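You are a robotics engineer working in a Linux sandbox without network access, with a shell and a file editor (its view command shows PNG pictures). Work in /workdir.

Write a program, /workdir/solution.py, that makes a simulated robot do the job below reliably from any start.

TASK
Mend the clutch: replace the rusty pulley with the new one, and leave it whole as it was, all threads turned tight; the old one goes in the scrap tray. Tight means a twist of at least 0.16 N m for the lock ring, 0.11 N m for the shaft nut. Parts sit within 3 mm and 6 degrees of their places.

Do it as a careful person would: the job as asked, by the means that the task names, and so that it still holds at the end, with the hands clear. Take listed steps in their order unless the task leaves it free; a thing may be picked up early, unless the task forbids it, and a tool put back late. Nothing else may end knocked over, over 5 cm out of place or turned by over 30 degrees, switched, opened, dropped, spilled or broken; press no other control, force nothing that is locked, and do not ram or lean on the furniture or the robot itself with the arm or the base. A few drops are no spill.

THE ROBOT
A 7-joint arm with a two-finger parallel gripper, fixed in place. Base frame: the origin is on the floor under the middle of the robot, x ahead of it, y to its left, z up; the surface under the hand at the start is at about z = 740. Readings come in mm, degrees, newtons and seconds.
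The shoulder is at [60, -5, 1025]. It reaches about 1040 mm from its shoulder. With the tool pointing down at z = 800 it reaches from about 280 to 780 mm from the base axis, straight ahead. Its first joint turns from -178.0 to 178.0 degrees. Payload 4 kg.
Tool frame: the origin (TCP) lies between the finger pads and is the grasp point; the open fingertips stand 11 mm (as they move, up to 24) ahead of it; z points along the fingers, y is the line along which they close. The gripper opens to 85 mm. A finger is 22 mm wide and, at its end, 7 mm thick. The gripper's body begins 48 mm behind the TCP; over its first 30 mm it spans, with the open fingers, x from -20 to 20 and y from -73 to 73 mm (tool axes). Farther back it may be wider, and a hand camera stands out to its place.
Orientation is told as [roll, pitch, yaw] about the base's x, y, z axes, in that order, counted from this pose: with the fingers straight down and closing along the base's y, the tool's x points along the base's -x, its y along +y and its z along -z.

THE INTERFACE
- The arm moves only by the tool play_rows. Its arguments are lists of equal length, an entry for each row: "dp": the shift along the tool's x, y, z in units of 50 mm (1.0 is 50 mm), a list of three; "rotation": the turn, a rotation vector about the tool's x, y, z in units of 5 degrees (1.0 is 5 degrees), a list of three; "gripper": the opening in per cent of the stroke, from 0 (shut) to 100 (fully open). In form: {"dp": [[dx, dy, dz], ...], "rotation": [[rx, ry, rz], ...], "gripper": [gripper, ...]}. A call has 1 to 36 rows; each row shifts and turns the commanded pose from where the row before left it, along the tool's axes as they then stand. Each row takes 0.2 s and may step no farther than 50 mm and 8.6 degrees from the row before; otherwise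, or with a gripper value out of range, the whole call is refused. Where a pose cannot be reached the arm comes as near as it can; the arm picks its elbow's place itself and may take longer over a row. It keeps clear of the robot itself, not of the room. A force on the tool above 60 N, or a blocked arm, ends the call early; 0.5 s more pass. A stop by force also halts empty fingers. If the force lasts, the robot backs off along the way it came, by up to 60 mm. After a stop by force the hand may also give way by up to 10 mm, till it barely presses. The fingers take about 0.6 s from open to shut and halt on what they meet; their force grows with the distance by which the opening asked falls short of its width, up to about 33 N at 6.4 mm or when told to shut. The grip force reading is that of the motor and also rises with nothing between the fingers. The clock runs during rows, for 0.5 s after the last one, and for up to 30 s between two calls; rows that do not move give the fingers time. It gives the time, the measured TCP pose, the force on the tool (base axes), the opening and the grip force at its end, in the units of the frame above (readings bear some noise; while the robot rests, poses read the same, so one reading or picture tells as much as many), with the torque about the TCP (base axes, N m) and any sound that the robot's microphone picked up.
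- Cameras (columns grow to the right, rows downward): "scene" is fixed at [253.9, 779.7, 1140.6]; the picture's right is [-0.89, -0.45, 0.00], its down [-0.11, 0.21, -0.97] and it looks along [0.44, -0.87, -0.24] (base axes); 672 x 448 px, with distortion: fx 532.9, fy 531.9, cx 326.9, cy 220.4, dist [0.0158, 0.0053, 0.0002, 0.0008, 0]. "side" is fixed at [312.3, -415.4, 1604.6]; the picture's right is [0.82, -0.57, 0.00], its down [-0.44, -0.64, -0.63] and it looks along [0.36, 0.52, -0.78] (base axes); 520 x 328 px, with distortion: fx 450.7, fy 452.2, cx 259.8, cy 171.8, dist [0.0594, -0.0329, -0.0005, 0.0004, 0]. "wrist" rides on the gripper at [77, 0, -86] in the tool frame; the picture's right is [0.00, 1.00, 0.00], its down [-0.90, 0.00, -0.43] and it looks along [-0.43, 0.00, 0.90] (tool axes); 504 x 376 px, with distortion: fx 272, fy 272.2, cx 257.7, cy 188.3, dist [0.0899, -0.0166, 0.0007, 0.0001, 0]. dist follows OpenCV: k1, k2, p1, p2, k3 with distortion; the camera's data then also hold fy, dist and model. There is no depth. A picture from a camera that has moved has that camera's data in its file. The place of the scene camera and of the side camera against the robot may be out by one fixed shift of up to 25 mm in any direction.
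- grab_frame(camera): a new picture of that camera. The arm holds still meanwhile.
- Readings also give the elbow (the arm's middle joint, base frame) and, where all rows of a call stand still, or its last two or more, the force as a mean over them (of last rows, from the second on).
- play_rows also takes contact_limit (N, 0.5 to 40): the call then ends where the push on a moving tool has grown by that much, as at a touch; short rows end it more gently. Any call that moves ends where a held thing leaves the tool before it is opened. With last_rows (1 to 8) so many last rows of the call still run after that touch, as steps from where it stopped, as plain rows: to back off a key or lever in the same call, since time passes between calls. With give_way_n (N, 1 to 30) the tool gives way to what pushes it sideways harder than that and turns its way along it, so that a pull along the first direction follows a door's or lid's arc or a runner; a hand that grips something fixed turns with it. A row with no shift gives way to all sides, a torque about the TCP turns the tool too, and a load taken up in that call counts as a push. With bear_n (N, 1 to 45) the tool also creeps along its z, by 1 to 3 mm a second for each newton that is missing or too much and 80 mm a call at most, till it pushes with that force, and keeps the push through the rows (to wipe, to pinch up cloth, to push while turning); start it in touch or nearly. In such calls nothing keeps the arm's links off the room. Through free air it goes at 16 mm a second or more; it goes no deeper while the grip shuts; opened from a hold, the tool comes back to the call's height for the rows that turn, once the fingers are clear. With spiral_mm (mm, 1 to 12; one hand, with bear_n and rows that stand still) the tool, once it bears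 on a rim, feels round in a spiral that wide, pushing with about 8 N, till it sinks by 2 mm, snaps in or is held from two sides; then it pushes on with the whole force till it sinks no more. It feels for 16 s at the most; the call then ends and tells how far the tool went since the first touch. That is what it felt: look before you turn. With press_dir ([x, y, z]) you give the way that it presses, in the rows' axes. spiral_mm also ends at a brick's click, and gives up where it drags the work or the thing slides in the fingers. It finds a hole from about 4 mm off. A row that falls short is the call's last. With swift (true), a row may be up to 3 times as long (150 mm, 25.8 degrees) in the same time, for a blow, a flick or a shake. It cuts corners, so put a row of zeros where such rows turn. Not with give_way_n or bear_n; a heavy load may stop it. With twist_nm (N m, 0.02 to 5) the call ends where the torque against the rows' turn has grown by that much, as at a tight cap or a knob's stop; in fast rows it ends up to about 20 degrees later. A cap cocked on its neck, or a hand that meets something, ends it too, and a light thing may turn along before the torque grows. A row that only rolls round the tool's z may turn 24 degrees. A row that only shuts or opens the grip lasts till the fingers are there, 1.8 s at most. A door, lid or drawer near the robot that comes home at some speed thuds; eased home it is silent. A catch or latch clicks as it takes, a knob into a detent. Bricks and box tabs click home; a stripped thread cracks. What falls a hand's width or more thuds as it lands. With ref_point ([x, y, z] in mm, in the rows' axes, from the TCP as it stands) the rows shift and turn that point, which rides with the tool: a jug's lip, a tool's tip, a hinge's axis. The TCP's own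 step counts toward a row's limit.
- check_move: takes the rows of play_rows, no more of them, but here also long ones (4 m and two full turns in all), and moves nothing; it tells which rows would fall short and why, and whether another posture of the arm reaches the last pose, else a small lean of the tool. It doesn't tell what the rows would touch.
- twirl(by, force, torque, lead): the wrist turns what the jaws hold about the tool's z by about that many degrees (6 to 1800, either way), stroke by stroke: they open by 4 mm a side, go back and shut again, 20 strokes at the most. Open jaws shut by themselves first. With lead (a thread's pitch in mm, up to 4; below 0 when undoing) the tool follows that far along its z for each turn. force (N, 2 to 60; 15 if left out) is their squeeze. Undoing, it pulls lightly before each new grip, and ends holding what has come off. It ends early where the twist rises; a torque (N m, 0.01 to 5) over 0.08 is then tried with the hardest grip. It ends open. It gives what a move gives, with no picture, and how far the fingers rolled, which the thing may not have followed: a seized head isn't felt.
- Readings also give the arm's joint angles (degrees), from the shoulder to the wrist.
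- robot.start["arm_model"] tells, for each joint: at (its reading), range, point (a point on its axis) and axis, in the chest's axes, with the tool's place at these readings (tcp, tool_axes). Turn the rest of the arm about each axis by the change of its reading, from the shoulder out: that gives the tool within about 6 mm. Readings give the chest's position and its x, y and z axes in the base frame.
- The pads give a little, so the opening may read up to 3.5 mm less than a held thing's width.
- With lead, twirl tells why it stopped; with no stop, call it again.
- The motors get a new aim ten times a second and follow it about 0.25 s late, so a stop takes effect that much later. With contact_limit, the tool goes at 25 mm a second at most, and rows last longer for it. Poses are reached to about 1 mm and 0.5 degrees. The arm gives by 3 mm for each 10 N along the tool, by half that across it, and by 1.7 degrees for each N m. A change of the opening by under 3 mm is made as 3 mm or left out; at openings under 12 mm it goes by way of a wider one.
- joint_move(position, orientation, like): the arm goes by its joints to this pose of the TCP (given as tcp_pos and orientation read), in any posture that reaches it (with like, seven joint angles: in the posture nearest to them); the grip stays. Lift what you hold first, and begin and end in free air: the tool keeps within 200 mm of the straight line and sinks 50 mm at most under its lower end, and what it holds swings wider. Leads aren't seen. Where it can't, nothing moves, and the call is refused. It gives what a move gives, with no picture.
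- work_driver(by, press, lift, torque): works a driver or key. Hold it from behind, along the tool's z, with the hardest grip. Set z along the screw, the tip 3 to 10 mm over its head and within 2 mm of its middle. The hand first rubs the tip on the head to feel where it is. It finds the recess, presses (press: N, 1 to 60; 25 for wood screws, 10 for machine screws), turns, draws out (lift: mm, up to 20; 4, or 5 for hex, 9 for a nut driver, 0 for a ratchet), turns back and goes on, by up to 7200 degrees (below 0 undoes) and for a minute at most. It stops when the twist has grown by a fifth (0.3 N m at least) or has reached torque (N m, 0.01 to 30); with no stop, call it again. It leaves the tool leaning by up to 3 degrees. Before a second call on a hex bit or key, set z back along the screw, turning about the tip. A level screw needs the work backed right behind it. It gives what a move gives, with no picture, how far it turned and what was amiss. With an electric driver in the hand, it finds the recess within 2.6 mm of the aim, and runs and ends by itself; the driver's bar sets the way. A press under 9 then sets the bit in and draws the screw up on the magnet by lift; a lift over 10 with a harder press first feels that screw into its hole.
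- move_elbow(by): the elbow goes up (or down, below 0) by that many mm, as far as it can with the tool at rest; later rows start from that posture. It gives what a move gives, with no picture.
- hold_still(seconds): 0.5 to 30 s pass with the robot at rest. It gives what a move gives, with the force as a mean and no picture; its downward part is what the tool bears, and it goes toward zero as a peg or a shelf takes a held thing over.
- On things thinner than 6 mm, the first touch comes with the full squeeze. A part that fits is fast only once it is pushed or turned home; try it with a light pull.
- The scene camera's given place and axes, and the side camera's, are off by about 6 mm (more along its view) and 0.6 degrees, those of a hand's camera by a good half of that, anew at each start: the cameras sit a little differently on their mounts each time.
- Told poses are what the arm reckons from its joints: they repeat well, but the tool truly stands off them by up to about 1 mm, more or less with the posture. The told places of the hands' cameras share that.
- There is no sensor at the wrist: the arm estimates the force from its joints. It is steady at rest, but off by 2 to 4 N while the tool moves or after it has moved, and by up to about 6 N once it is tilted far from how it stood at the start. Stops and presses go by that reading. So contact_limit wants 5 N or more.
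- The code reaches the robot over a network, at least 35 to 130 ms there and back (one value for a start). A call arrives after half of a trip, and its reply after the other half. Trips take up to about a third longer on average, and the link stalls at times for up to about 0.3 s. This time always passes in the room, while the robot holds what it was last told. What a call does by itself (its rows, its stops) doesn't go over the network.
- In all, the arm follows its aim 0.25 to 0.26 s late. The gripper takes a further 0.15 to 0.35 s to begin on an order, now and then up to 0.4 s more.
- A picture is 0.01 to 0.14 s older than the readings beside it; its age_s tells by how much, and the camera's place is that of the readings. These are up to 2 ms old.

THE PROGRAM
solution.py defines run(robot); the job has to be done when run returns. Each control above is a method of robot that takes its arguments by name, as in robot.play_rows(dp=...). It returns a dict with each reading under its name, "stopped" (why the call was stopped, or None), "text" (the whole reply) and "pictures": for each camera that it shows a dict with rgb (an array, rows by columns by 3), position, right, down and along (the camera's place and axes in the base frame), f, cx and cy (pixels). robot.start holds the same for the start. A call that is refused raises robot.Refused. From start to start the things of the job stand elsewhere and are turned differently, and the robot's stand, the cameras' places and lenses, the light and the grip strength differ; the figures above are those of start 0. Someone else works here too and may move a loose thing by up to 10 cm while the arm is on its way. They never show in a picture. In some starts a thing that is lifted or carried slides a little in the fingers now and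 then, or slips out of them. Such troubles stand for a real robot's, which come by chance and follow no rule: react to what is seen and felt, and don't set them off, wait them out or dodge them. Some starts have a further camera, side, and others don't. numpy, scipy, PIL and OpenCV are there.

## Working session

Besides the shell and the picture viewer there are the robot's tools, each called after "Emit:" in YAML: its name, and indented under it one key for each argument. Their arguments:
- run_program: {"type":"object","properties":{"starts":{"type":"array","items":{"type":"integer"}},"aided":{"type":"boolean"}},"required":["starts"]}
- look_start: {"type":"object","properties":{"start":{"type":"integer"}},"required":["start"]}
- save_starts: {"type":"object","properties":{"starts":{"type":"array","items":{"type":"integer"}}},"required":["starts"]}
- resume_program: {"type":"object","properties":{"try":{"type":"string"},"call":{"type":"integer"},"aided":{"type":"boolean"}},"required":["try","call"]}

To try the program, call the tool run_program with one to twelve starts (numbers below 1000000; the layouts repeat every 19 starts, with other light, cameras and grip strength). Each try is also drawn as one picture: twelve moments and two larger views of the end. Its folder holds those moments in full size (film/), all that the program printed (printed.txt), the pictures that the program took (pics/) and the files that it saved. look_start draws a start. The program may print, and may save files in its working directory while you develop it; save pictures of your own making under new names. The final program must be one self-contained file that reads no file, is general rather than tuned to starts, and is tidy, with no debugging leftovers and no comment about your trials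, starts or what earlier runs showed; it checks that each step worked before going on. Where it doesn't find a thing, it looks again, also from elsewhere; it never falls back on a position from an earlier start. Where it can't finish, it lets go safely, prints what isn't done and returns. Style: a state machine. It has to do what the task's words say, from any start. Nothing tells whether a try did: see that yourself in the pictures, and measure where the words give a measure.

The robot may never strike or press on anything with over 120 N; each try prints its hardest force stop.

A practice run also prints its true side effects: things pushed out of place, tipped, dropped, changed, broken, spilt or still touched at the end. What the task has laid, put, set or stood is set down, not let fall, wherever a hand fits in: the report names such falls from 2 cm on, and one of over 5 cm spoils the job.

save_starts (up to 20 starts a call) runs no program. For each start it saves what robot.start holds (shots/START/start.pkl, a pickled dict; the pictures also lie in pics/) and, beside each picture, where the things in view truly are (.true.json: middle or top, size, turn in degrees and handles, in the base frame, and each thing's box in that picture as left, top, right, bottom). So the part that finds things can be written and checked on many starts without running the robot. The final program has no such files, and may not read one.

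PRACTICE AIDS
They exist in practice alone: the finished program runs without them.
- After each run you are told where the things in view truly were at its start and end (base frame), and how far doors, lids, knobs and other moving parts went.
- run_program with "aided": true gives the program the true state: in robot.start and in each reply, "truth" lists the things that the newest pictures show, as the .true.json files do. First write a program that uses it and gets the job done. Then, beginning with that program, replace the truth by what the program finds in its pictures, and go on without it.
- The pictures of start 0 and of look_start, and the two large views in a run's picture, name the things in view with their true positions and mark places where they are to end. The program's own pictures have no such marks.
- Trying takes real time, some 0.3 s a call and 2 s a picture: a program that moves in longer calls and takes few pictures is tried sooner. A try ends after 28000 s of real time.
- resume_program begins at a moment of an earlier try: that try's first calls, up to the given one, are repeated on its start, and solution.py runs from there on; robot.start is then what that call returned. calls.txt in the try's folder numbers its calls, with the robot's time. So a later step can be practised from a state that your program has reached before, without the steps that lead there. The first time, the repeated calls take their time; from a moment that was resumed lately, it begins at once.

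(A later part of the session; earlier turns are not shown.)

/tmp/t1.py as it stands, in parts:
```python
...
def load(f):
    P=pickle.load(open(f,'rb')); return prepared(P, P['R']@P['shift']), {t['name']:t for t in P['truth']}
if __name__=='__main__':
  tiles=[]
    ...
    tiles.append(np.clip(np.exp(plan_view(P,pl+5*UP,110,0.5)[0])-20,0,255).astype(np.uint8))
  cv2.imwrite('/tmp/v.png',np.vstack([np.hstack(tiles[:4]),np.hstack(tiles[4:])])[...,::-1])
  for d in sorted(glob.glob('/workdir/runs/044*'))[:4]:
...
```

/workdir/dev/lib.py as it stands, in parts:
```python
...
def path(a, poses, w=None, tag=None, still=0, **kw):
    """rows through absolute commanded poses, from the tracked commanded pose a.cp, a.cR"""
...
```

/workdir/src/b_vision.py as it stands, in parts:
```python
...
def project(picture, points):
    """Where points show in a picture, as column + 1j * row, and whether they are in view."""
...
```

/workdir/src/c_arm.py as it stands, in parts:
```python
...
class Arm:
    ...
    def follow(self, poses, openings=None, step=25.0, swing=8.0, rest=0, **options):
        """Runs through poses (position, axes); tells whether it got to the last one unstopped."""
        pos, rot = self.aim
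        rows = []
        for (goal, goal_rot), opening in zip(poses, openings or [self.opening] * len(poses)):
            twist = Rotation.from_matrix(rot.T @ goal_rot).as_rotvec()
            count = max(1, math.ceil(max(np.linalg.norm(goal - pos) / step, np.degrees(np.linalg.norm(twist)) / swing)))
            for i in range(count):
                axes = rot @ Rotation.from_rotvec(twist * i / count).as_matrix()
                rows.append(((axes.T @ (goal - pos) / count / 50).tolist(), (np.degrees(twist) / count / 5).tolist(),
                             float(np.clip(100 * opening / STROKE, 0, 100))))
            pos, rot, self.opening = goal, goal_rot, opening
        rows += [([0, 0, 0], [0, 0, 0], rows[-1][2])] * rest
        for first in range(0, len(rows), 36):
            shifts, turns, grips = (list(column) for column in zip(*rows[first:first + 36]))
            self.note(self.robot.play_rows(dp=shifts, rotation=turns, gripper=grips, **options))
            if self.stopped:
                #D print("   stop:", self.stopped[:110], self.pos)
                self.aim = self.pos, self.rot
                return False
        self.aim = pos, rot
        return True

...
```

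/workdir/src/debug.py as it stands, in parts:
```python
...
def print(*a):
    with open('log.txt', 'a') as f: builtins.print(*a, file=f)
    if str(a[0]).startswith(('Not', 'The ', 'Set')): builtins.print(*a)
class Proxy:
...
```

Emit:
run_program:
  starts: [13,16,18,0,1,2,3,6,8,9,11,12]
  aided: true

```text
start 13: the program ran to its end; ended at 1367 s after 483 calls; force stops 0; side effects: ac worn was dropped, not set down; picture: runs/046_start13/film.png
truly, at the start (base frame, mm): new pulley middle [704.0, 168.0, 762.0], turned -117.0 degrees; drive plate middle [711.0, -20.0, 893.0], turned -90.0 degrees; shaft nut middle [711.0, -20.0, 911.0], turned -90.0 degrees; rusty pulley middle [711.0, -20.0, 866.0], turned -90.0 degrees; scrap tray top [731.0, -235.0, 753.0], turned -90.0 degrees
truly, at the end (base frame, mm): new pulley middle [711.0, -19.0, 866.0], turned 146.0 degrees; drive plate middle [711.0, -20.0, 893.0], turned -92.0 degrees; shaft nut middle [711.0, -19.0, 911.0], turned 140.0 degrees; rusty pulley middle [736.0, -237.0, 766.0], turned 13.0 degrees; scrap tray top [731.0, -235.0, 753.0], turned -90.0 degrees; scrap tray middle [731.0, -235.0, 763.0], turned -90.0 degrees; small compressor middle [711.0, -19.0, 833.0], turned -90.0 degrees; clutch repair board middle [696.0, -19.0, 744.0], turned -90.0 degrees; clutch leaflet middle [965.0, -55.0, 873.0], turned -88.0 degrees
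Setback: the hand was stopped on its way.
Setback: the hand was stopped on its way.
Setback: the lock ring has left the hand.
Setback: the hand was stopped on its way.
The lock ring is down and holds a twist of 0.47 N m.
Setback: the hand was stopped on its way.
The shaft nut is down and holds a twist of 0.21 N m.
The clutch is mended, and the rusty pulley lies in the scrap tray.

start 16: the program ran to its end; ended at 616 s after 236 calls; force stops 0; side effects: none; picture: runs/046_start16/film.png
truly, at the start (base frame, mm): new pulley middle [646.0, 164.0, 762.0], turned 177.0 degrees; drive plate middle [661.0, -20.0, 893.0], turned -90.0 degrees; shaft nut middle [661.0, -20.0, 911.0], turned -90.0 degrees; rusty pulley middle [661.0, -20.0, 866.0], turned -90.0 degrees; scrap tray top [681.0, -235.0, 753.0], turned -90.0 degrees
truly, at the end (base frame, mm): new pulley middle [646.0, 164.0, 762.0], turned 177.0 degrees; drive plate middle [539.0, -84.0, 762.0], turned -36.0 degrees; lock ring middle [661.0, -20.0, 884.0], turned -90.0 degrees; shaft nut middle [410.0, -18.0, 744.0], turned -67.0 degrees; rusty pulley middle [661.0, -20.0, 866.0], turned -90.0 degrees; scrap tray top [681.0, -235.0, 753.0], turned -90.0 degrees; small compressor middle [661.0, -20.0, 833.0], turned -90.0 degrees; clutch repair board middle [646.0, -20.0, 744.0], turned -90.0 degrees; clutch leaflet middle [911.0, -18.0, 873.0], turned -90.0 degrees; scrap tray middle [681.0, -235.0, 763.0], turned -90.0 degrees
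Setback: the hand was stopped on its way.
Setback: the hand was stopped on its way.
Setback: the drive plate is nowhere to be seen.
Setback: the drive plate is nowhere to be seen.
Setback: the drive plate is nowhere to be seen.
Setback: the drive plate is nowhere to be seen.
Setback: the drive plate is nowhere to be seen.
Setback: the drive plate is nowhere to be seen.
Not done: taking off the drive plate; taking off the lock ring; putting the rusty pulley in the scrap tray; fitting the new pulley; screwing the lock ring tight; fitting the drive plate; screwing the shaft nut tight; the last check.

start 18: the program ran to its end; ended at 616 s after 237 calls; force stops 0; side effects: none; picture: runs/046_start18/film.png
truly, at the start (base frame, mm): new pulley middle [683.0, 193.0, 762.0], turned -112.0 degrees; drive plate middle [611.0, -20.0, 893.0], turned -90.0 degrees; shaft nut middle [611.0, -20.0, 911.0], turned -90.0 degrees; rusty pulley middle [611.0, -20.0, 866.0], turned -90.0 degrees; scrap tray top [631.0, -235.0, 753.0], turned -90.0 degrees; small compressor middle [611.0, -20.0, 833.0], turned -90.0 degrees; clutch repair board middle [596.0, -20.0, 744.0], turned -90.0 degrees
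truly, at the end (base frame, mm): new pulley middle [683.0, 193.0, 762.0], turned -112.0 degrees; drive plate middle [438.0, -118.0, 759.0], turned -53.0 degrees; lock ring middle [611.0, -20.0, 884.0], turned -90.0 degrees; shaft nut middle [359.0, -18.0, 744.0], turned 149.0 degrees; rusty pulley middle [611.0, -20.0, 866.0], turned -90.0 degrees; scrap tray top [631.0, -235.0, 753.0], turned -90.0 degrees; small compressor middle [611.0, -20.0, 833.0], turned -90.0 degrees; clutch repair board middle [596.0, -20.0, 744.0], turned -90.0 degrees; clutch leaflet middle [864.0, -9.0, 873.0], turned -91.0 degrees; scrap tray middle [631.0, -235.0, 763.0], turned -90.0 degrees
Setback: the hand was stopped on its way.
Setback: the hand was stopped on its way.
Setback: the drive plate is nowhere to be seen.
Setback: the drive plate is nowhere to be seen.
Setback: the drive plate is nowhere to be seen.
Setback: the drive plate is nowhere to be seen.
Setback: the drive plate is nowhere to be seen.
Setback: the drive plate is nowhere to be seen.
Not done: taking off the drive plate; taking off the lock ring; putting the rusty pulley in the scrap tray; fitting the new pulley; screwing the lock ring tight; fitting the drive plate; screwing the shaft nut tight; the last check.

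start 0: the program ran to its end; ended at 765 s after 290 calls; force stops 0; side effects: none; picture: runs/046_start0/film.png
truly, at the start (base frame, mm): new pulley middle [725.0, 283.0, 762.0], turned 34.0 degrees; drive plate middle [661.0, 30.0, 893.0], turned -90.0 degrees; shaft nut middle [661.0, 30.0, 911.0], turned -90.0 degrees; rusty pulley middle [661.0, 30.0, 866.0], turned -90.0 degrees; scrap tray top [681.0, -185.0, 753.0], turned -90.0 degrees
truly, at the end (base frame, mm): new pulley middle [725.0, 283.0, 762.0], turned 34.0 degrees; drive plate middle [661.0, 30.0, 893.0], turned -90.0 degrees; shaft nut middle [582.0, 34.0, 753.0], turned -130.0 degrees; rusty pulley middle [661.0, 30.0, 866.0], turned -90.0 degrees; scrap tray top [681.0, -185.0, 753.0], turned -90.0 degrees; small compressor middle [661.0, 30.0, 833.0], turned -90.0 degrees; clutch repair board middle [646.0, 30.0, 744.0], turned -90.0 degrees; scrap tray middle [681.0, -185.0, 763.0], turned -90.0 degrees; clutch leaflet middle [911.0, 30.0, 873.0], turned -90.0 degrees
Setback: the hand was stopped on its way.
Setback: the hand has no room at the shaft nut.
Setback: the hand has no room at the shaft nut.
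Setback: the hand has no room at the shaft nut.
Setback: the shaft nut is not gripped.
Setback: the hand has no room at the shaft nut.
Setback: the shaft nut is not gripped.
Not done: taking off the shaft nut; taking off the drive plate; taking off the lock ring; putting the rusty pulley in the scrap tray; fitting the new pulley; screwing the lock ring tight; fitting the drive plate; screwing the shaft nut tight; the last check.

start 1: the program ran to its end; ended at 1301 s after 425 calls; force stops 0; side effects: none; picture: runs/046_start1/film.png
truly, at the start (base frame, mm): new pulley middle [772.0, 136.0, 762.0], turned -21.0 degrees; drive plate middle [711.0, -20.0, 893.0], turned -90.0 degrees; shaft nut middle [711.0, -20.0, 911.0], turned -90.0 degrees; rusty pulley middle [711.0, -20.0, 866.0], turned -90.0 degrees; scrap tray top [731.0, -235.0, 753.0], turned -90.0 degrees
truly, at the end (base frame, mm): new pulley middle [711.0, -20.0, 866.0], turned -114.0 degrees; drive plate middle [711.0, -20.0, 893.0], turned 29.0 degrees; shaft nut middle [711.0, -20.0, 911.0], turned 83.0 degrees; rusty pulley middle [737.0, -238.0, 766.0], turned -28.0 degrees; scrap tray top [731.0, -235.0, 753.0], turned -90.0 degrees; scrap tray middle [731.0, -235.0, 763.0], turned -90.0 degrees; small compressor middle [711.0, -20.0, 833.0], turned -90.0 degrees; clutch repair board middle [696.0, -20.0, 744.0], turned -90.0 degrees; clutch leaflet middle [962.0, -22.0, 873.0], turned -91.0 degrees
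Setback: the drive plate has left the hand.
The lock ring is down and holds a twist of 0.46 N m.
Setback: the hand was stopped on its way.
Setback: the hand was stopped on its way.
The shaft nut is down and holds a twist of 0.22 N m.
The clutch is mended, and the rusty pulley lies in the scrap tray.

start 2: the program ran to its end; ended at 881 s after 395 calls; force stops 0; side effects: none; picture: runs/046_start2/film.png
truly, at the start (base frame, mm): new pulley middle [783.0, 229.0, 762.0], turned 166.0 degrees; drive plate middle [711.0, -20.0, 893.0], turned -90.0 degrees; shaft nut middle [711.0, -20.0, 911.0], turned -90.0 degrees; rusty pulley middle [711.0, -20.0, 866.0], turned -90.0 degrees; scrap tray top [731.0, -235.0, 753.0], turned -90.0 degrees
truly, at the end (base frame, mm): new pulley middle [783.0, 229.0, 762.0], turned 166.0 degrees; drive plate middle [711.0, -20.0, 893.0], turned -91.0 degrees; shaft nut middle [627.0, -16.0, 753.0], turned -148.0 degrees; rusty pulley middle [711.0, -20.0, 866.0], turned -90.0 degrees; scrap tray top [731.0, -235.0, 753.0], turned -90.0 degrees; small compressor middle [711.0, -20.0, 833.0], turned -90.0 degrees; clutch repair board middle [696.0, -20.0, 744.0], turned -90.0 degrees; scrap tray middle [731.0, -235.0, 763.0], turned -90.0 degrees; clutch leaflet middle [963.0, -35.0, 873.0], turned -91.0 degrees
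Setback: the hand was stopped on its way.
Setback: the fingers do not get round the shaft nut.
Setback: the fingers do not get round the shaft nut.
Setback: the hand does not get to its goal.
Setback: the fingers do not get round the shaft nut.
Setback: the fingers do not get round the shaft nut.
Setback: the fingers do not get round the shaft nut.
Not done: taking off the shaft nut; taking off the drive plate; taking off the lock ring; putting the rusty pulley in the scrap tray; fitting the new pulley; screwing the lock ring tight; fitting the drive plate; screwing the shaft nut tight; the last check.

start 3: the program ran to its end; ended at 1269 s after 500 calls; force stops 0; side effects: none; picture: runs/046_start3/film.png
truly, at the start (base frame, mm): new pulley middle [698.0, 293.0, 762.0], turned -107.0 degrees; drive plate middle [661.0, 80.0, 893.0], turned -90.0 degrees; shaft nut middle [661.0, 80.0, 911.0], turned -90.0 degrees; rusty pulley middle [661.0, 80.0, 866.0], turned -90.0 degrees; scrap tray top [681.0, -135.0, 753.0], turned -90.0 degrees; small compressor middle [661.0, 80.0, 833.0], turned -90.0 degrees; clutch repair board middle [646.0, 80.0, 744.0], turned -90.0 degrees
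truly, at the end (base frame, mm): new pulley middle [698.0, 293.0, 762.0], turned -107.0 degrees; drive plate middle [661.0, 80.0, 893.0], turned -90.0 degrees; shaft nut middle [587.0, 52.0, 753.0], turned -59.0 degrees; rusty pulley middle [661.0, 80.0, 866.0], turned -90.0 degrees; scrap tray top [681.0, -135.0, 753.0], turned -90.0 degrees; small compressor middle [661.0, 80.0, 833.0], turned -90.0 degrees; clutch repair board middle [646.0, 80.0, 744.0], turned -90.0 degrees; scrap tray middle [681.0, -135.0, 763.0], turned -90.0 degrees; clutch leaflet middle [914.0, 71.0, 873.0], turned -89.0 degrees
Setback: the hand was stopped on its way.
Setback: the shaft nut is nowhere to be seen.
Setback: the shaft nut is nowhere to be seen.
Setback: the shaft nut is nowhere to be seen.
Setback: the shaft nut is nowhere to be seen.
Setback: the shaft nut is nowhere to be seen.
Setback: the shaft nut is nowhere to be seen.
Not done: taking off the shaft nut; taking off the drive plate; taking off the lock ring; putting the rusty pulley in the scrap tray; fitting the new pulley; screwing the lock ring tight; fitting the drive plate; screwing the shaft nut tight; the last check.

start 6: the program ran to its end; ended at 1476 s after 542 calls; force stops 0; side effects: ac worn was dropped, not set down; picture: runs/046_start6/film.png
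truly, at the start (base frame, mm): new pulley middle [591.0, 187.0, 762.0], turned 126.0 degrees; drive plate middle [661.0, 30.0, 893.0], turned -90.0 degrees; shaft nut middle [661.0, 30.0, 911.0], turned -90.0 degrees; rusty pulley middle [661.0, 30.0, 866.0], turned -90.0 degrees; scrap tray top [681.0, -185.0, 753.0], turned -90.0 degrees
truly, at the end (base frame, mm): new pulley middle [661.0, 30.0, 866.0], turned 10.0 degrees; drive plate middle [661.0, 30.0, 893.0], turned -91.0 degrees; shaft nut middle [661.0, 30.0, 911.0], turned 13.0 degrees; rusty pulley middle [686.0, -189.0, 766.0], turned 10.0 degrees; scrap tray top [681.0, -185.0, 753.0], turned -90.0 degrees; scrap tray middle [681.0, -185.0, 763.0], turned -90.0 degrees; small compressor middle [661.0, 30.0, 833.0], turned -90.0 degrees; clutch repair board middle [646.0, 30.0, 744.0], turned -90.0 degrees; clutch leaflet middle [911.0, 30.0, 873.0], turned -90.0 degrees
Setback: the drive plate has left the hand.
Setback: the drive plate has left the hand.
Setback: the hand was stopped on its way.
Setback: the hand was stopped on its way.
The lock ring is down and holds a twist of 0.57 N m.
Setback: the drive plate has left the hand.
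Setback: the hand was stopped on its way.
Setback: the shaft nut has left the hand.
The shaft nut is down and holds a twist of 0.35 N m.
The clutch is mended, and the rusty pulley lies in the scrap tray.

start 8: the program ran to its end; ended at 1397 s after 496 calls; force stops 0; side effects: none; picture: runs/046_start8/film.png
truly, at the start (base frame, mm): new pulley middle [678.0, 170.0, 762.0], turned -45.0 degrees; drive plate middle [611.0, -20.0, 893.0], turned -90.0 degrees; shaft nut middle [611.0, -20.0, 911.0], turned -90.0 degrees; rusty pulley middle [611.0, -20.0, 866.0], turned -90.0 degrees; scrap tray top [631.0, -235.0, 753.0], turned -90.0 degrees
truly, at the end (base frame, mm): new pulley middle [611.0, -20.0, 866.0], turned -153.0 degrees; drive plate middle [611.0, -20.0, 893.0], turned -92.0 degrees; shaft nut middle [611.0, -20.0, 911.0], turned 60.0 degrees; rusty pulley middle [636.0, -238.0, 766.0], turned 129.0 degrees; scrap tray top [631.0, -235.0, 753.0], turned -90.0 degrees; scrap tray middle [631.0, -235.0, 763.0], turned -90.0 degrees; small compressor middle [611.0, -20.0, 833.0], turned -90.0 degrees; clutch repair board middle [596.0, -20.0, 744.0], turned -90.0 degrees; clutch leaflet middle [861.0, -12.0, 873.0], turned -90.0 degrees
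Setback: the hand was stopped on its way.
Setback: the hand was stopped on its way.
Setback: the hand was stopped on its way.
Setback: the hand was stopped on its way.
Setback: the new pulley is not where it was.
Setback: the hand was stopped on its way.
The lock ring is down and holds a twist of 0.58 N m.
Setback: the drive plate has left the hand.
Setback: the hand was stopped on its way.
The shaft nut is down and holds a twist of 0.22 N m.
The clutch is mended, and the rusty pulley lies in the scrap tray.

start 9: the program ran to its end; ended at 1356 s after 500 calls; force stops 0; side effects: none; picture: runs/046_start9/film.png
truly, at the start (base frame, mm): new pulley middle [632.0, 268.0, 762.0], turned -178.0 degrees; drive plate middle [661.0, 30.0, 893.0], turned -90.0 degrees; shaft nut middle [661.0, 30.0, 911.0], turned -90.0 degrees; rusty pulley middle [661.0, 30.0, 866.0], turned -90.0 degrees; scrap tray top [681.0, -185.0, 753.0], turned -90.0 degrees
truly, at the end (base frame, mm): new pulley middle [632.0, 268.0, 762.0], turned -178.0 degrees; drive plate middle [661.0, 30.0, 893.0], turned -90.0 degrees; shaft nut middle [586.0, 34.0, 753.0], turned -135.0 degrees; rusty pulley middle [661.0, 30.0, 866.0], turned -90.0 degrees; scrap tray top [681.0, -185.0, 753.0], turned -90.0 degrees; small compressor middle [661.0, 30.0, 833.0], turned -90.0 degrees; clutch repair board middle [646.0, 30.0, 744.0], turned -90.0 degrees; clutch leaflet middle [911.0, 30.0, 873.0], turned -90.0 degrees; scrap tray middle [681.0, -185.0, 763.0], turned -90.0 degrees
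Setback: the hand was stopped on its way.
Setback: the shaft nut is nowhere to be seen.
Setback: the shaft nut is nowhere to be seen.
Setback: the shaft nut is nowhere to be seen.
Setback: the shaft nut is nowhere to be seen.
Setback: the shaft nut is nowhere to be seen.
Setback: the shaft nut is nowhere to be seen.
Not done: taking off the shaft nut; taking off the drive plate; taking off the lock ring; putting the rusty pulley in the scrap tray; fitting the new pulley; screwing the lock ring tight; fitting the drive plate; screwing the shaft nut tight; the last check.

start 11: the program ran to its end; ended at 1480 s after 531 calls; force stops 0; side effects: ac worn was dropped, not set down; picture: runs/046_start11/film.png
truly, at the start (base frame, mm): new pulley middle [640.0, 276.0, 762.0], turned 124.0 degrees; drive plate middle [611.0, 30.0, 893.0], turned -90.0 degrees; shaft nut middle [611.0, 30.0, 911.0], turned -90.0 degrees; rusty pulley middle [611.0, 30.0, 866.0], turned -90.0 degrees; scrap tray top [631.0, -185.0, 753.0], turned -90.0 degrees; scrap tray middle [631.0, -185.0, 763.0], turned -90.0 degrees; small compressor middle [611.0, 30.0, 833.0], turned -90.0 degrees
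truly, at the end (base frame, mm): new pulley middle [611.0, 30.0, 866.0], turned 28.0 degrees; drive plate middle [611.0, 30.0, 893.0], turned 151.0 degrees; shaft nut middle [611.0, 30.0, 911.0], turned 141.0 degrees; rusty pulley middle [636.0, -185.0, 766.0], turned 113.0 degrees; scrap tray top [631.0, -185.0, 753.0], turned -90.0 degrees; scrap tray middle [631.0, -185.0, 763.0], turned -90.0 degrees; small compressor middle [611.0, 30.0, 833.0], turned -90.0 degrees; clutch repair board middle [596.0, 30.0, 744.0], turned -90.0 degrees; clutch leaflet middle [870.0, 17.0, 873.0], turned -91.0 degrees
Setback: the hand was stopped on its way.
Setback: the hand was stopped on its way.
Setback: the hand was stopped on its way.
Setback: the rusty pulley is not where it was.
Setback: the new pulley does not get onto the nose.
Setback: the hand was stopped on its way.
The lock ring is down and holds a twist of 0.37 N m.
Setback: the drive plate has left the hand.
The shaft nut is down and holds a twist of 0.21 N m.
The clutch is mended, and the rusty pulley lies in the scrap tray.

start 12: the program ran to its end; ended at 1565 s after 550 calls; force stops 0; side effects: none; picture: runs/046_start12/film.png
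truly, at the start (base frame, mm): new pulley middle [625.0, 67.0, 762.0], turned 71.0 degrees; drive plate middle [611.0, -120.0, 893.0], turned -90.0 degrees; shaft nut middle [611.0, -120.0, 911.0], turned -90.0 degrees; rusty pulley middle [611.0, -120.0, 866.0], turned -90.0 degrees; scrap tray top [631.0, -335.0, 753.0], turned -90.0 degrees; small compressor middle [611.0, -120.0, 833.0], turned -90.0 degrees
truly, at the end (base frame, mm): new pulley middle [607.0, -113.0, 866.0], turned -18.0 degrees; drive plate middle [608.0, -113.0, 893.0], turned -90.0 degrees; shaft nut middle [607.0, -113.0, 911.0], turned -161.0 degrees; rusty pulley middle [635.0, -338.0, 766.0], turned -42.0 degrees; scrap tray top [631.0, -335.0, 753.0], turned -90.0 degrees; scrap tray middle [631.0, -335.0, 763.0], turned -90.0 degrees; small compressor middle [607.0, -113.0, 833.0], turned -89.0 degrees; clutch repair board middle [596.0, -120.0, 744.0], turned -90.0 degrees; clutch leaflet middle [861.0, -81.0, 873.0], turned -88.0 degrees
Setback: the hand was stopped on its way.
Setback: the drive plate has left the hand.
Setback: the new pulley does not get onto the nose.
The lock ring is down and holds a twist of 0.69 N m.
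Setback: the shaft nut has left the hand.
Setback: the shaft nut is nowhere to be seen.
Setback: the shaft nut is nowhere to be seen.
The shaft nut is down and holds a twist of 0.28 N m.
The clutch is mended, and the rusty pulley lies in the scrap tray.
```

```bash
cd /workdir; sed -i "s/if str(a\[0\]).startswith(('Not', 'The ', 'Set')): builtins.print(\*a)/if str(a[0]).startswith(('Not', 'The clutch')): builtins.print(str(a[0])[:60])/" src/debug.py
cat > /tmp/dr.py <<'EOF'
import sys,re,glob
for d in sorted(glob.glob(f'/workdir/runs/{sys.argv[1]}*')):
    ax=None; out=[]; L=open(d+'/log.txt').read().split('\n'); st=''
    for i,l in enumerate(L):
        m=re.match(r'== (\w+) call (\d+) .*axis \[ *([-\d.]+) +([-\d.]+) +([-\d.]+)',l)
        if m:
            ax=[float(x) for x in m.groups()[2:]]
            if m[1]!='recover': st=m[1]
        m=re.match(r' +INJECT \[([-\d.]+), ([-\d.]+), ([-\d.]+)\] (\w+) \[([-\d]+), ([-\d]+), ([-\d]+)\] y\S+ t(\S+)',l)
        if m:
            h=[round(float(m[k+1])-ax[k]) for k in range(3)]; p=[round(float(m[k+5])-ax[k]) for k in range(3)]
            out.append(f'  {st:14s} hand {h} -> {p} t{m[8]}')
    print(d.split('/')[-1]); print('\n'.join(out))
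EOF
python3 /tmp/dr.py 046; grep -h -i -A3 "dropped\|fell\|fall" runs/046_start{13,6,11}/printed.txt | head
```

```text
046_start0
  remove_nut     hand [-91, 1, 103] -> [-80, 0, -100] t0
046_start1
  remove_plate   hand [0, 0, 107] -> [0, 0, 40] t0
  fit_plate      hand [-87, -47, 115] -> [-126, -68, -91] t0
  fit_nut        hand [-38, 0, 104] -> [-177, -54, -109] t0
046_start11
  remove_ring    hand [-45, 23, 101] -> [-36, 17, 30] t0
  scrap_pulley   hand [-2, -160, 92] -> [6, -258, -72] t161
  fetch_pulley   hand [-8, 37, 69] -> [-1, 4, 41] t18
  fit_ring       hand [-160, 83, 66] -> [-184, 88, -109] t0
  fit_plate      hand [0, -1, 106] -> [0, 0, 40] t0
046_start12
  remove_nut     hand [-223, 0, 1] -> [-204, 0, -110] t0
  remove_plate   hand [0, 0, 101] -> [0, 0, 39] t0
  fetch_pulley   hand [3, 41, 61] -> [-4, 7, 12] t0
  fit_nut        hand [0, 1, 81] -> [0, 0, 65] t0
046_start13
  remove_nut     hand [-139, -1, 103] -> [-128, 1, -100] t0
  remove_plate   hand [-191, -97, 45] -> [-173, -89, -92] t9
  remove_ring    hand [0, 0, 92] -> [0, 0, 35] t0
  scrap_pulley   hand [-2, -170, 71] -> [13, -220, -87] t0
  fit_plate      hand [-134, -67, 115] -> [-165, -79, -91] t10
  fit_nut        hand [0, 0, 87] -> [0, 1, 66] t0
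046_start16
  remove_nut     hand [-21, 0, 103] -> [0, 0, 66] t0
  remove_plate   hand [-102, -50, 116] -> [-122, -64, -91] t180
046_start18
  remove_nut     hand [-150, 2, 104] -> [-133, 1, -101] t0
  remove_plate   hand [-118, -58, 115] -> [-173, -98, -95] t146
046_start2
  remove_nut     hand [-100, 4, 103] -> [-84, 4, -101] t0
046_start3
  remove_nut     hand [-30, 0, 103] -> [-74, -28, -100] t0
046_start6
  remove_plate   hand [0, 0, 106] -> [0, 0, 39] t0
  scrap_pulley   hand [-3, -171, 70] -> [8, -201, -88] t0
  fetch_pulley   hand [-62, 100, 113] -> [-52, 102, -87] t6
  fit_plate      hand [0, 0, 99] -> [0, 0, 39] t0
  fit_nut        hand [-74, -1, 102] -> [-105, -1, -101] t0
046_start8
  remove_nut     hand [-118, 1, 104] -> [-107, 3, -101] t0
  remove_plate   hand [-251, -124, -26] -> [-234, -117, -101] t0
  remove_ring    hand [-40, 19, 102] -> [-27, 10, 34] t15
  scrap_pulley   hand [-1, -160, 91] -> [26, -226, -88] t0
  fit_ring       hand [-178, 88, 49] -> [-207, 90, -110] t0
  fit_plate      hand [1, 0, 102] -> [0, 0, 39] t0
  fit_nut        hand [0, 0, 97] -> [0, -1, 65] t0
046_start9
  remove_nut     hand [-90, 1, 104] -> [-75, 4, -100] t0
```

```bash
cd /workdir; for s in 0 2 3 12; do echo "-- $s"; awk '/INJECT/{n++} n>='$([ $s = 12 ] && echo 4 || echo 1) runs/046_start$s/log.txt | grep -v "stop:\|^==" | head -17 | cut -c1-130; done; for s in 6 8; do echo "-- $s"; awk '/INJECT.*rusty/{n=1} /== fetch/{if(n)exit} n' runs/046_start$s/log.txt | grep -v "stop:" | cut -c1-110; done
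```

```text
-- 0
   INJECT [570.6, 30.7, 955.2] shaft [581, 30, 753] y-135 t0
Setback: the hand was stopped on its way.
   sighting shaft nut [649.4  95.6 748.5] 0.29
   pose shaft nut [664.4  83.1 773.5] 76 23 0.08 shaft [581, 30, 753] y-135 t0
   sighting shaft nut [ 318.6 -128.   748.5] 0.24
   pose shaft nut [ 305.9 -139.7  773.5] 174 22 0.01 shaft [581, 30, 753] y-135 t0
   sighting shaft nut [580.3  29.1 748.5] 0.57
   pose shaft nut [577.7  30.4 745.1] -13 15 0.56 shaft [581, 30, 753] y-135 t0
Setback: the hand has no room at the shaft nut.
   pose shaft nut [661.   30.  891.3] 137 6 0.25 shaft [581, 30, 753] y-135 t0
   sighting shaft nut [650.1  95.1 748.5] 0.31
   pose shaft nut [665.1  96.9 743.2] 72 18 0.14 shaft [581, 30, 753] y-135 t0
   sighting shaft nut [ 325.4 -128.7  748.5] 0.24
   pose shaft nut [ 323.7 -123.5  768.4] 60 30 0.0 shaft [581, 30, 753] y-135 t0
   sighting shaft nut [579.8  29.5 748.5] 0.55
   pose shaft nut [578.   30.5 745.7] -16 12 0.49 shaft [581, 30, 753] y-135 t0
Setback: the hand has no room at the shaft nut.
-- 2
   INJECT [610.3, -15.8, 956.8] shaft [627, -16, 753] y-148 t0
Setback: the hand was stopped on its way.
   sighting shaft nut [626.5 -15.1 749.6] 0.84
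   pose shaft nut [625.2 -16.2 746.1] 41 2 0.66 shaft [627, -16, 753] y-148 t0
   see shaft nut [626.8 -16.9 746.1] 0.69
   landing error 8.3
   see shaft nut [622.2 -13.6 754.4] 0.69
   see shaft nut [621.9 -13.6 754.4] 0.69
   landing error -5.0
   see shaft nut [624.8 -15.2 749.4] 0.7
   see shaft nut [625.2 -15.5 749.4] 0.7
   landing error 4.5
   see shaft nut [621.9 -17.2 753.9] 0.69
   see shaft nut [621.9 -17.2 753.9] 0.69
   landing error -4.3
   see shaft nut [624.8 -15.5 749.6] 0.69
   see shaft nut [625.2 -15.2 749.6] 0.71
-- 3
   INJECT [630.5, 80.3, 956.1] shaft [587, 52, 753] y-59 t0
Setback: the hand was stopped on its way.
   pose shaft nut [660.5  79.9 894.3] -46 11 0.27 shaft [587, 52, 753] y-59 t0
   sighting shaft nut [602.2  11.1 749.1] 0.23
   pose shaft nut [603.   11.7 752.5] -132 21 0.19 shaft [587, 52, 753] y-59 t0
   sighting shaft nut [651.8 145.2 749.1] 0.2
   pose shaft nut [662.7 150.9 773.8] -178 13 0.17 shaft [587, 52, 753] y-59 t0
   sighting shaft nut [718.   97.4 749.1] 0.3
   pose shaft nut [716.2 112.4 764.8] -62 3 0.09 shaft [587, 52, 753] y-59 t0
   sighting shaft nut [723.   83.8 749.1] 0.47
   pose shaft nut [719.4  79.2 751.6] -87 11 0.16 shaft [587, 52, 753] y-59 t0
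   sighting shaft nut [587.8 109.2 749.1] 0.34
   pose shaft nut [602.8  95.2 768.5] -166 17 0.07 shaft [587, 52, 753] y-59 t0
   sighting shaft nut [366.9 428.2 749.1] 0.21
   pose shaft nut [369.1 443.2 769.4] 129 7 0.01 shaft [587, 52, 753] y-59 t0
   sighting shaft nut [638.6  17.4 749.1] 0.21
   pose shaft nut [629.9  13.2 758.4] -76 15 0.11 shaft [587, 52, 753] y-59 t0
-- 12
Setback: the drive plate has left the hand.
   pose drive plate [ 610.7 -118.6  880.3] -23 1 0.39 drive [611, -120, 893] y-90 t0
   recentre drive plate [ 611.  -119.4  880.4] 0.64
   take drive plate [ 611.4 -119.8  918.1] 28.1 41.7
   lay error 0.5
   see drive plate [ 358.6 -245.7  740. ] 0.6
   recentre lock ring [ 611.  -120.1  879.7] 0.72
   twirl {'by': -720, 'force': 20, 'lead': -1.5} [ 611.7 -119.5  906.1] 359 61.9 -720.0 
   take lock ring [ 611.5 -119.9  906.3] 42.1 41.4
   pull 0.0 [4.5, -1.0, -12.7]
   take lock ring [ 611.1 -119.4  907. ] 42.1 42.3
   pull 5.9 [-1.1, 0.2, -3.8]
   lay error -0.3
   see lock ring [358.8   5.2 740. ] 0.71
   recentre rusty pulley [ 611.  -120.1  853.7] 0.7
      h158 cmd 52.0 12.0 sl 58.0 sd 53 g 85 | 51.5 11.9 sl 58.1 P 1.2 T 1.2 Fz -1.2 M -0.12 w 85.0 gf 0.0 el 1347 | 
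      h159 cmd 50.0 -4.5 sl 58.0 sd 53 g 85 | 50.1 -4.6 sl 58.1 P 2.2 T 1.4 Fz -0.6 M -0.20 w 85.0 gf 0.0 el 1339 | 
-- 6
   INJECT [658.2, -140.3, 923.3] rusty [669, -171, 766] y71 t0
Setback: the hand was stopped on its way.
== recover call 199 t=639.3 axis [660.8  30.4 853.8] new [591, 188, 762] y126 t0 | drive [409, -101, 753] y-95
   sighting rusty pulley [ 668.  -173.3  749.8] 0.8
   pose rusty pulley [ 668.  -170.8  751.7] -86 1 0.8 rusty [669, -171, 766] y71 t0
== loosen_pulley call 212 t=661.0 axis [660.8  30.4 853.8] new [591, 188, 762] y126 t0 | drive [409, -101, 753
== scrap_pulley call 213 t=661.0 axis [660.8  30.4 853.8] new [591, 188, 762] y126 t0 | drive [409, -101, 753]
   in tray [ 680.8 -187.2  753. ] [-12.5  14.    0. ] 0.83
   see rusty pulley [ 668.  -170.8  751.7] 0.69
   landing error 25.3
   see rusty pulley [ 668.3 -171.2  751.7] 0.69
   landing error 25.4
   see rusty pulley [ 668.  -170.8  751.7] 0.7
   landing error 25.7
   see rusty pulley [ 667.6 -170.8  751.7] 0.69
   landing error 1.7
   take rusty pulley [ 646.7 -191.1  788.3] 37.3 39.6
   lay error 0.2
   see rusty pulley [ 684.9 -187.7  753. ] 0.73
   in tray [ 679.8 -187.2  753. ] [ 5.2 -3.7  0. ] 0.81
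-- 8
   INJECT [610.3, -178.7, 944.5] rusty [637, -245, 766] y127 t0
Setback: the hand was stopped on its way.
== recover call 215 t=662.5 axis [611.4 -18.8 853.8] new [678, 171, 762] y-45 t0 | drive [377, -136, 753] y-90
   sighting rusty pulley [ 637.5 -245.   749.8] 0.77
   pose rusty pulley [ 637.2 -244.7  752.4] 114 0 0.79 rusty [637, -245, 766] y127 t0
== loosen_pulley call 228 t=684.4 axis [611.4 -18.8 853.8] new [678, 171, 762] y-45 t0 | drive [377, -136, 753
== scrap_pulley call 229 t=684.4 axis [611.4 -18.8 853.8] new [678, 171, 762] y-45 t0 | drive [377, -136, 753]
   in tray [ 632.3 -234.7  753. ] [  5.1 -10.3   0. ] 0.77
   see rusty pulley [ 637.5 -244.   752.4] 0.71
   landing error 1.4
   take rusty pulley [ 610.9 -232.4  788.7] 37.1 36.7
   lay error 0.7
   see rusty pulley [ 637.1 -235.8  753. ] 0.7
   in tray [ 631.3 -233.7  753. ] [ 5.9 -2.9  0. ] 0.77
```

```bash
cd /workdir; cat > /tmp/crop.py <<'EOF'
import sys; sys.path.insert(0,'/tmp')
from t1 import *
def crops(d, name, state='recover', first=0, n=6, half=40, size=160, skip=0):
    out=[]
    for f in sorted(glob.glob(f'/workdir/runs/{d}/p*_{state}.pkl')):
        if int(f.split('/p')[-1][:3])<first: continue
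        P,T=load(f); c=np.array(T[name]['centre'],float)
        px,seen=project(P,c); s=half*P['f']/np.linalg.norm(c-P['position'])
        im=cv2.getRectSubPix(P['rgb'],(int(2*s),int(2*s)),(px.real,px.imag))
        im=cv2.resize(im,(size,size),interpolation=cv2.INTER_CUBIC)
        cv2.putText(im,f.split('/p')[-1][:3]+f" t{T[name].get('tilt')}",(2,12),0,0.4,(255,255,0))
        out.append(im)
    out=out[skip:skip+n]
    return np.hstack(out+[np.zeros((size,size,3),np.uint8)]*(n-len(out)))
if __name__=='__main__':
    rows=[crops(f'046_start{s}','shaft nut',n=7,size=140) for s in (0,2,3,9)]+[crops('046_start12','shaft nut',first=400,n=7,size=140)]
    cv2.imwrite('/tmp/v.png',np.vstack(rows)[...,::-1])
EOF
python3 /tmp/crop.py
```

```text
(no output)
```

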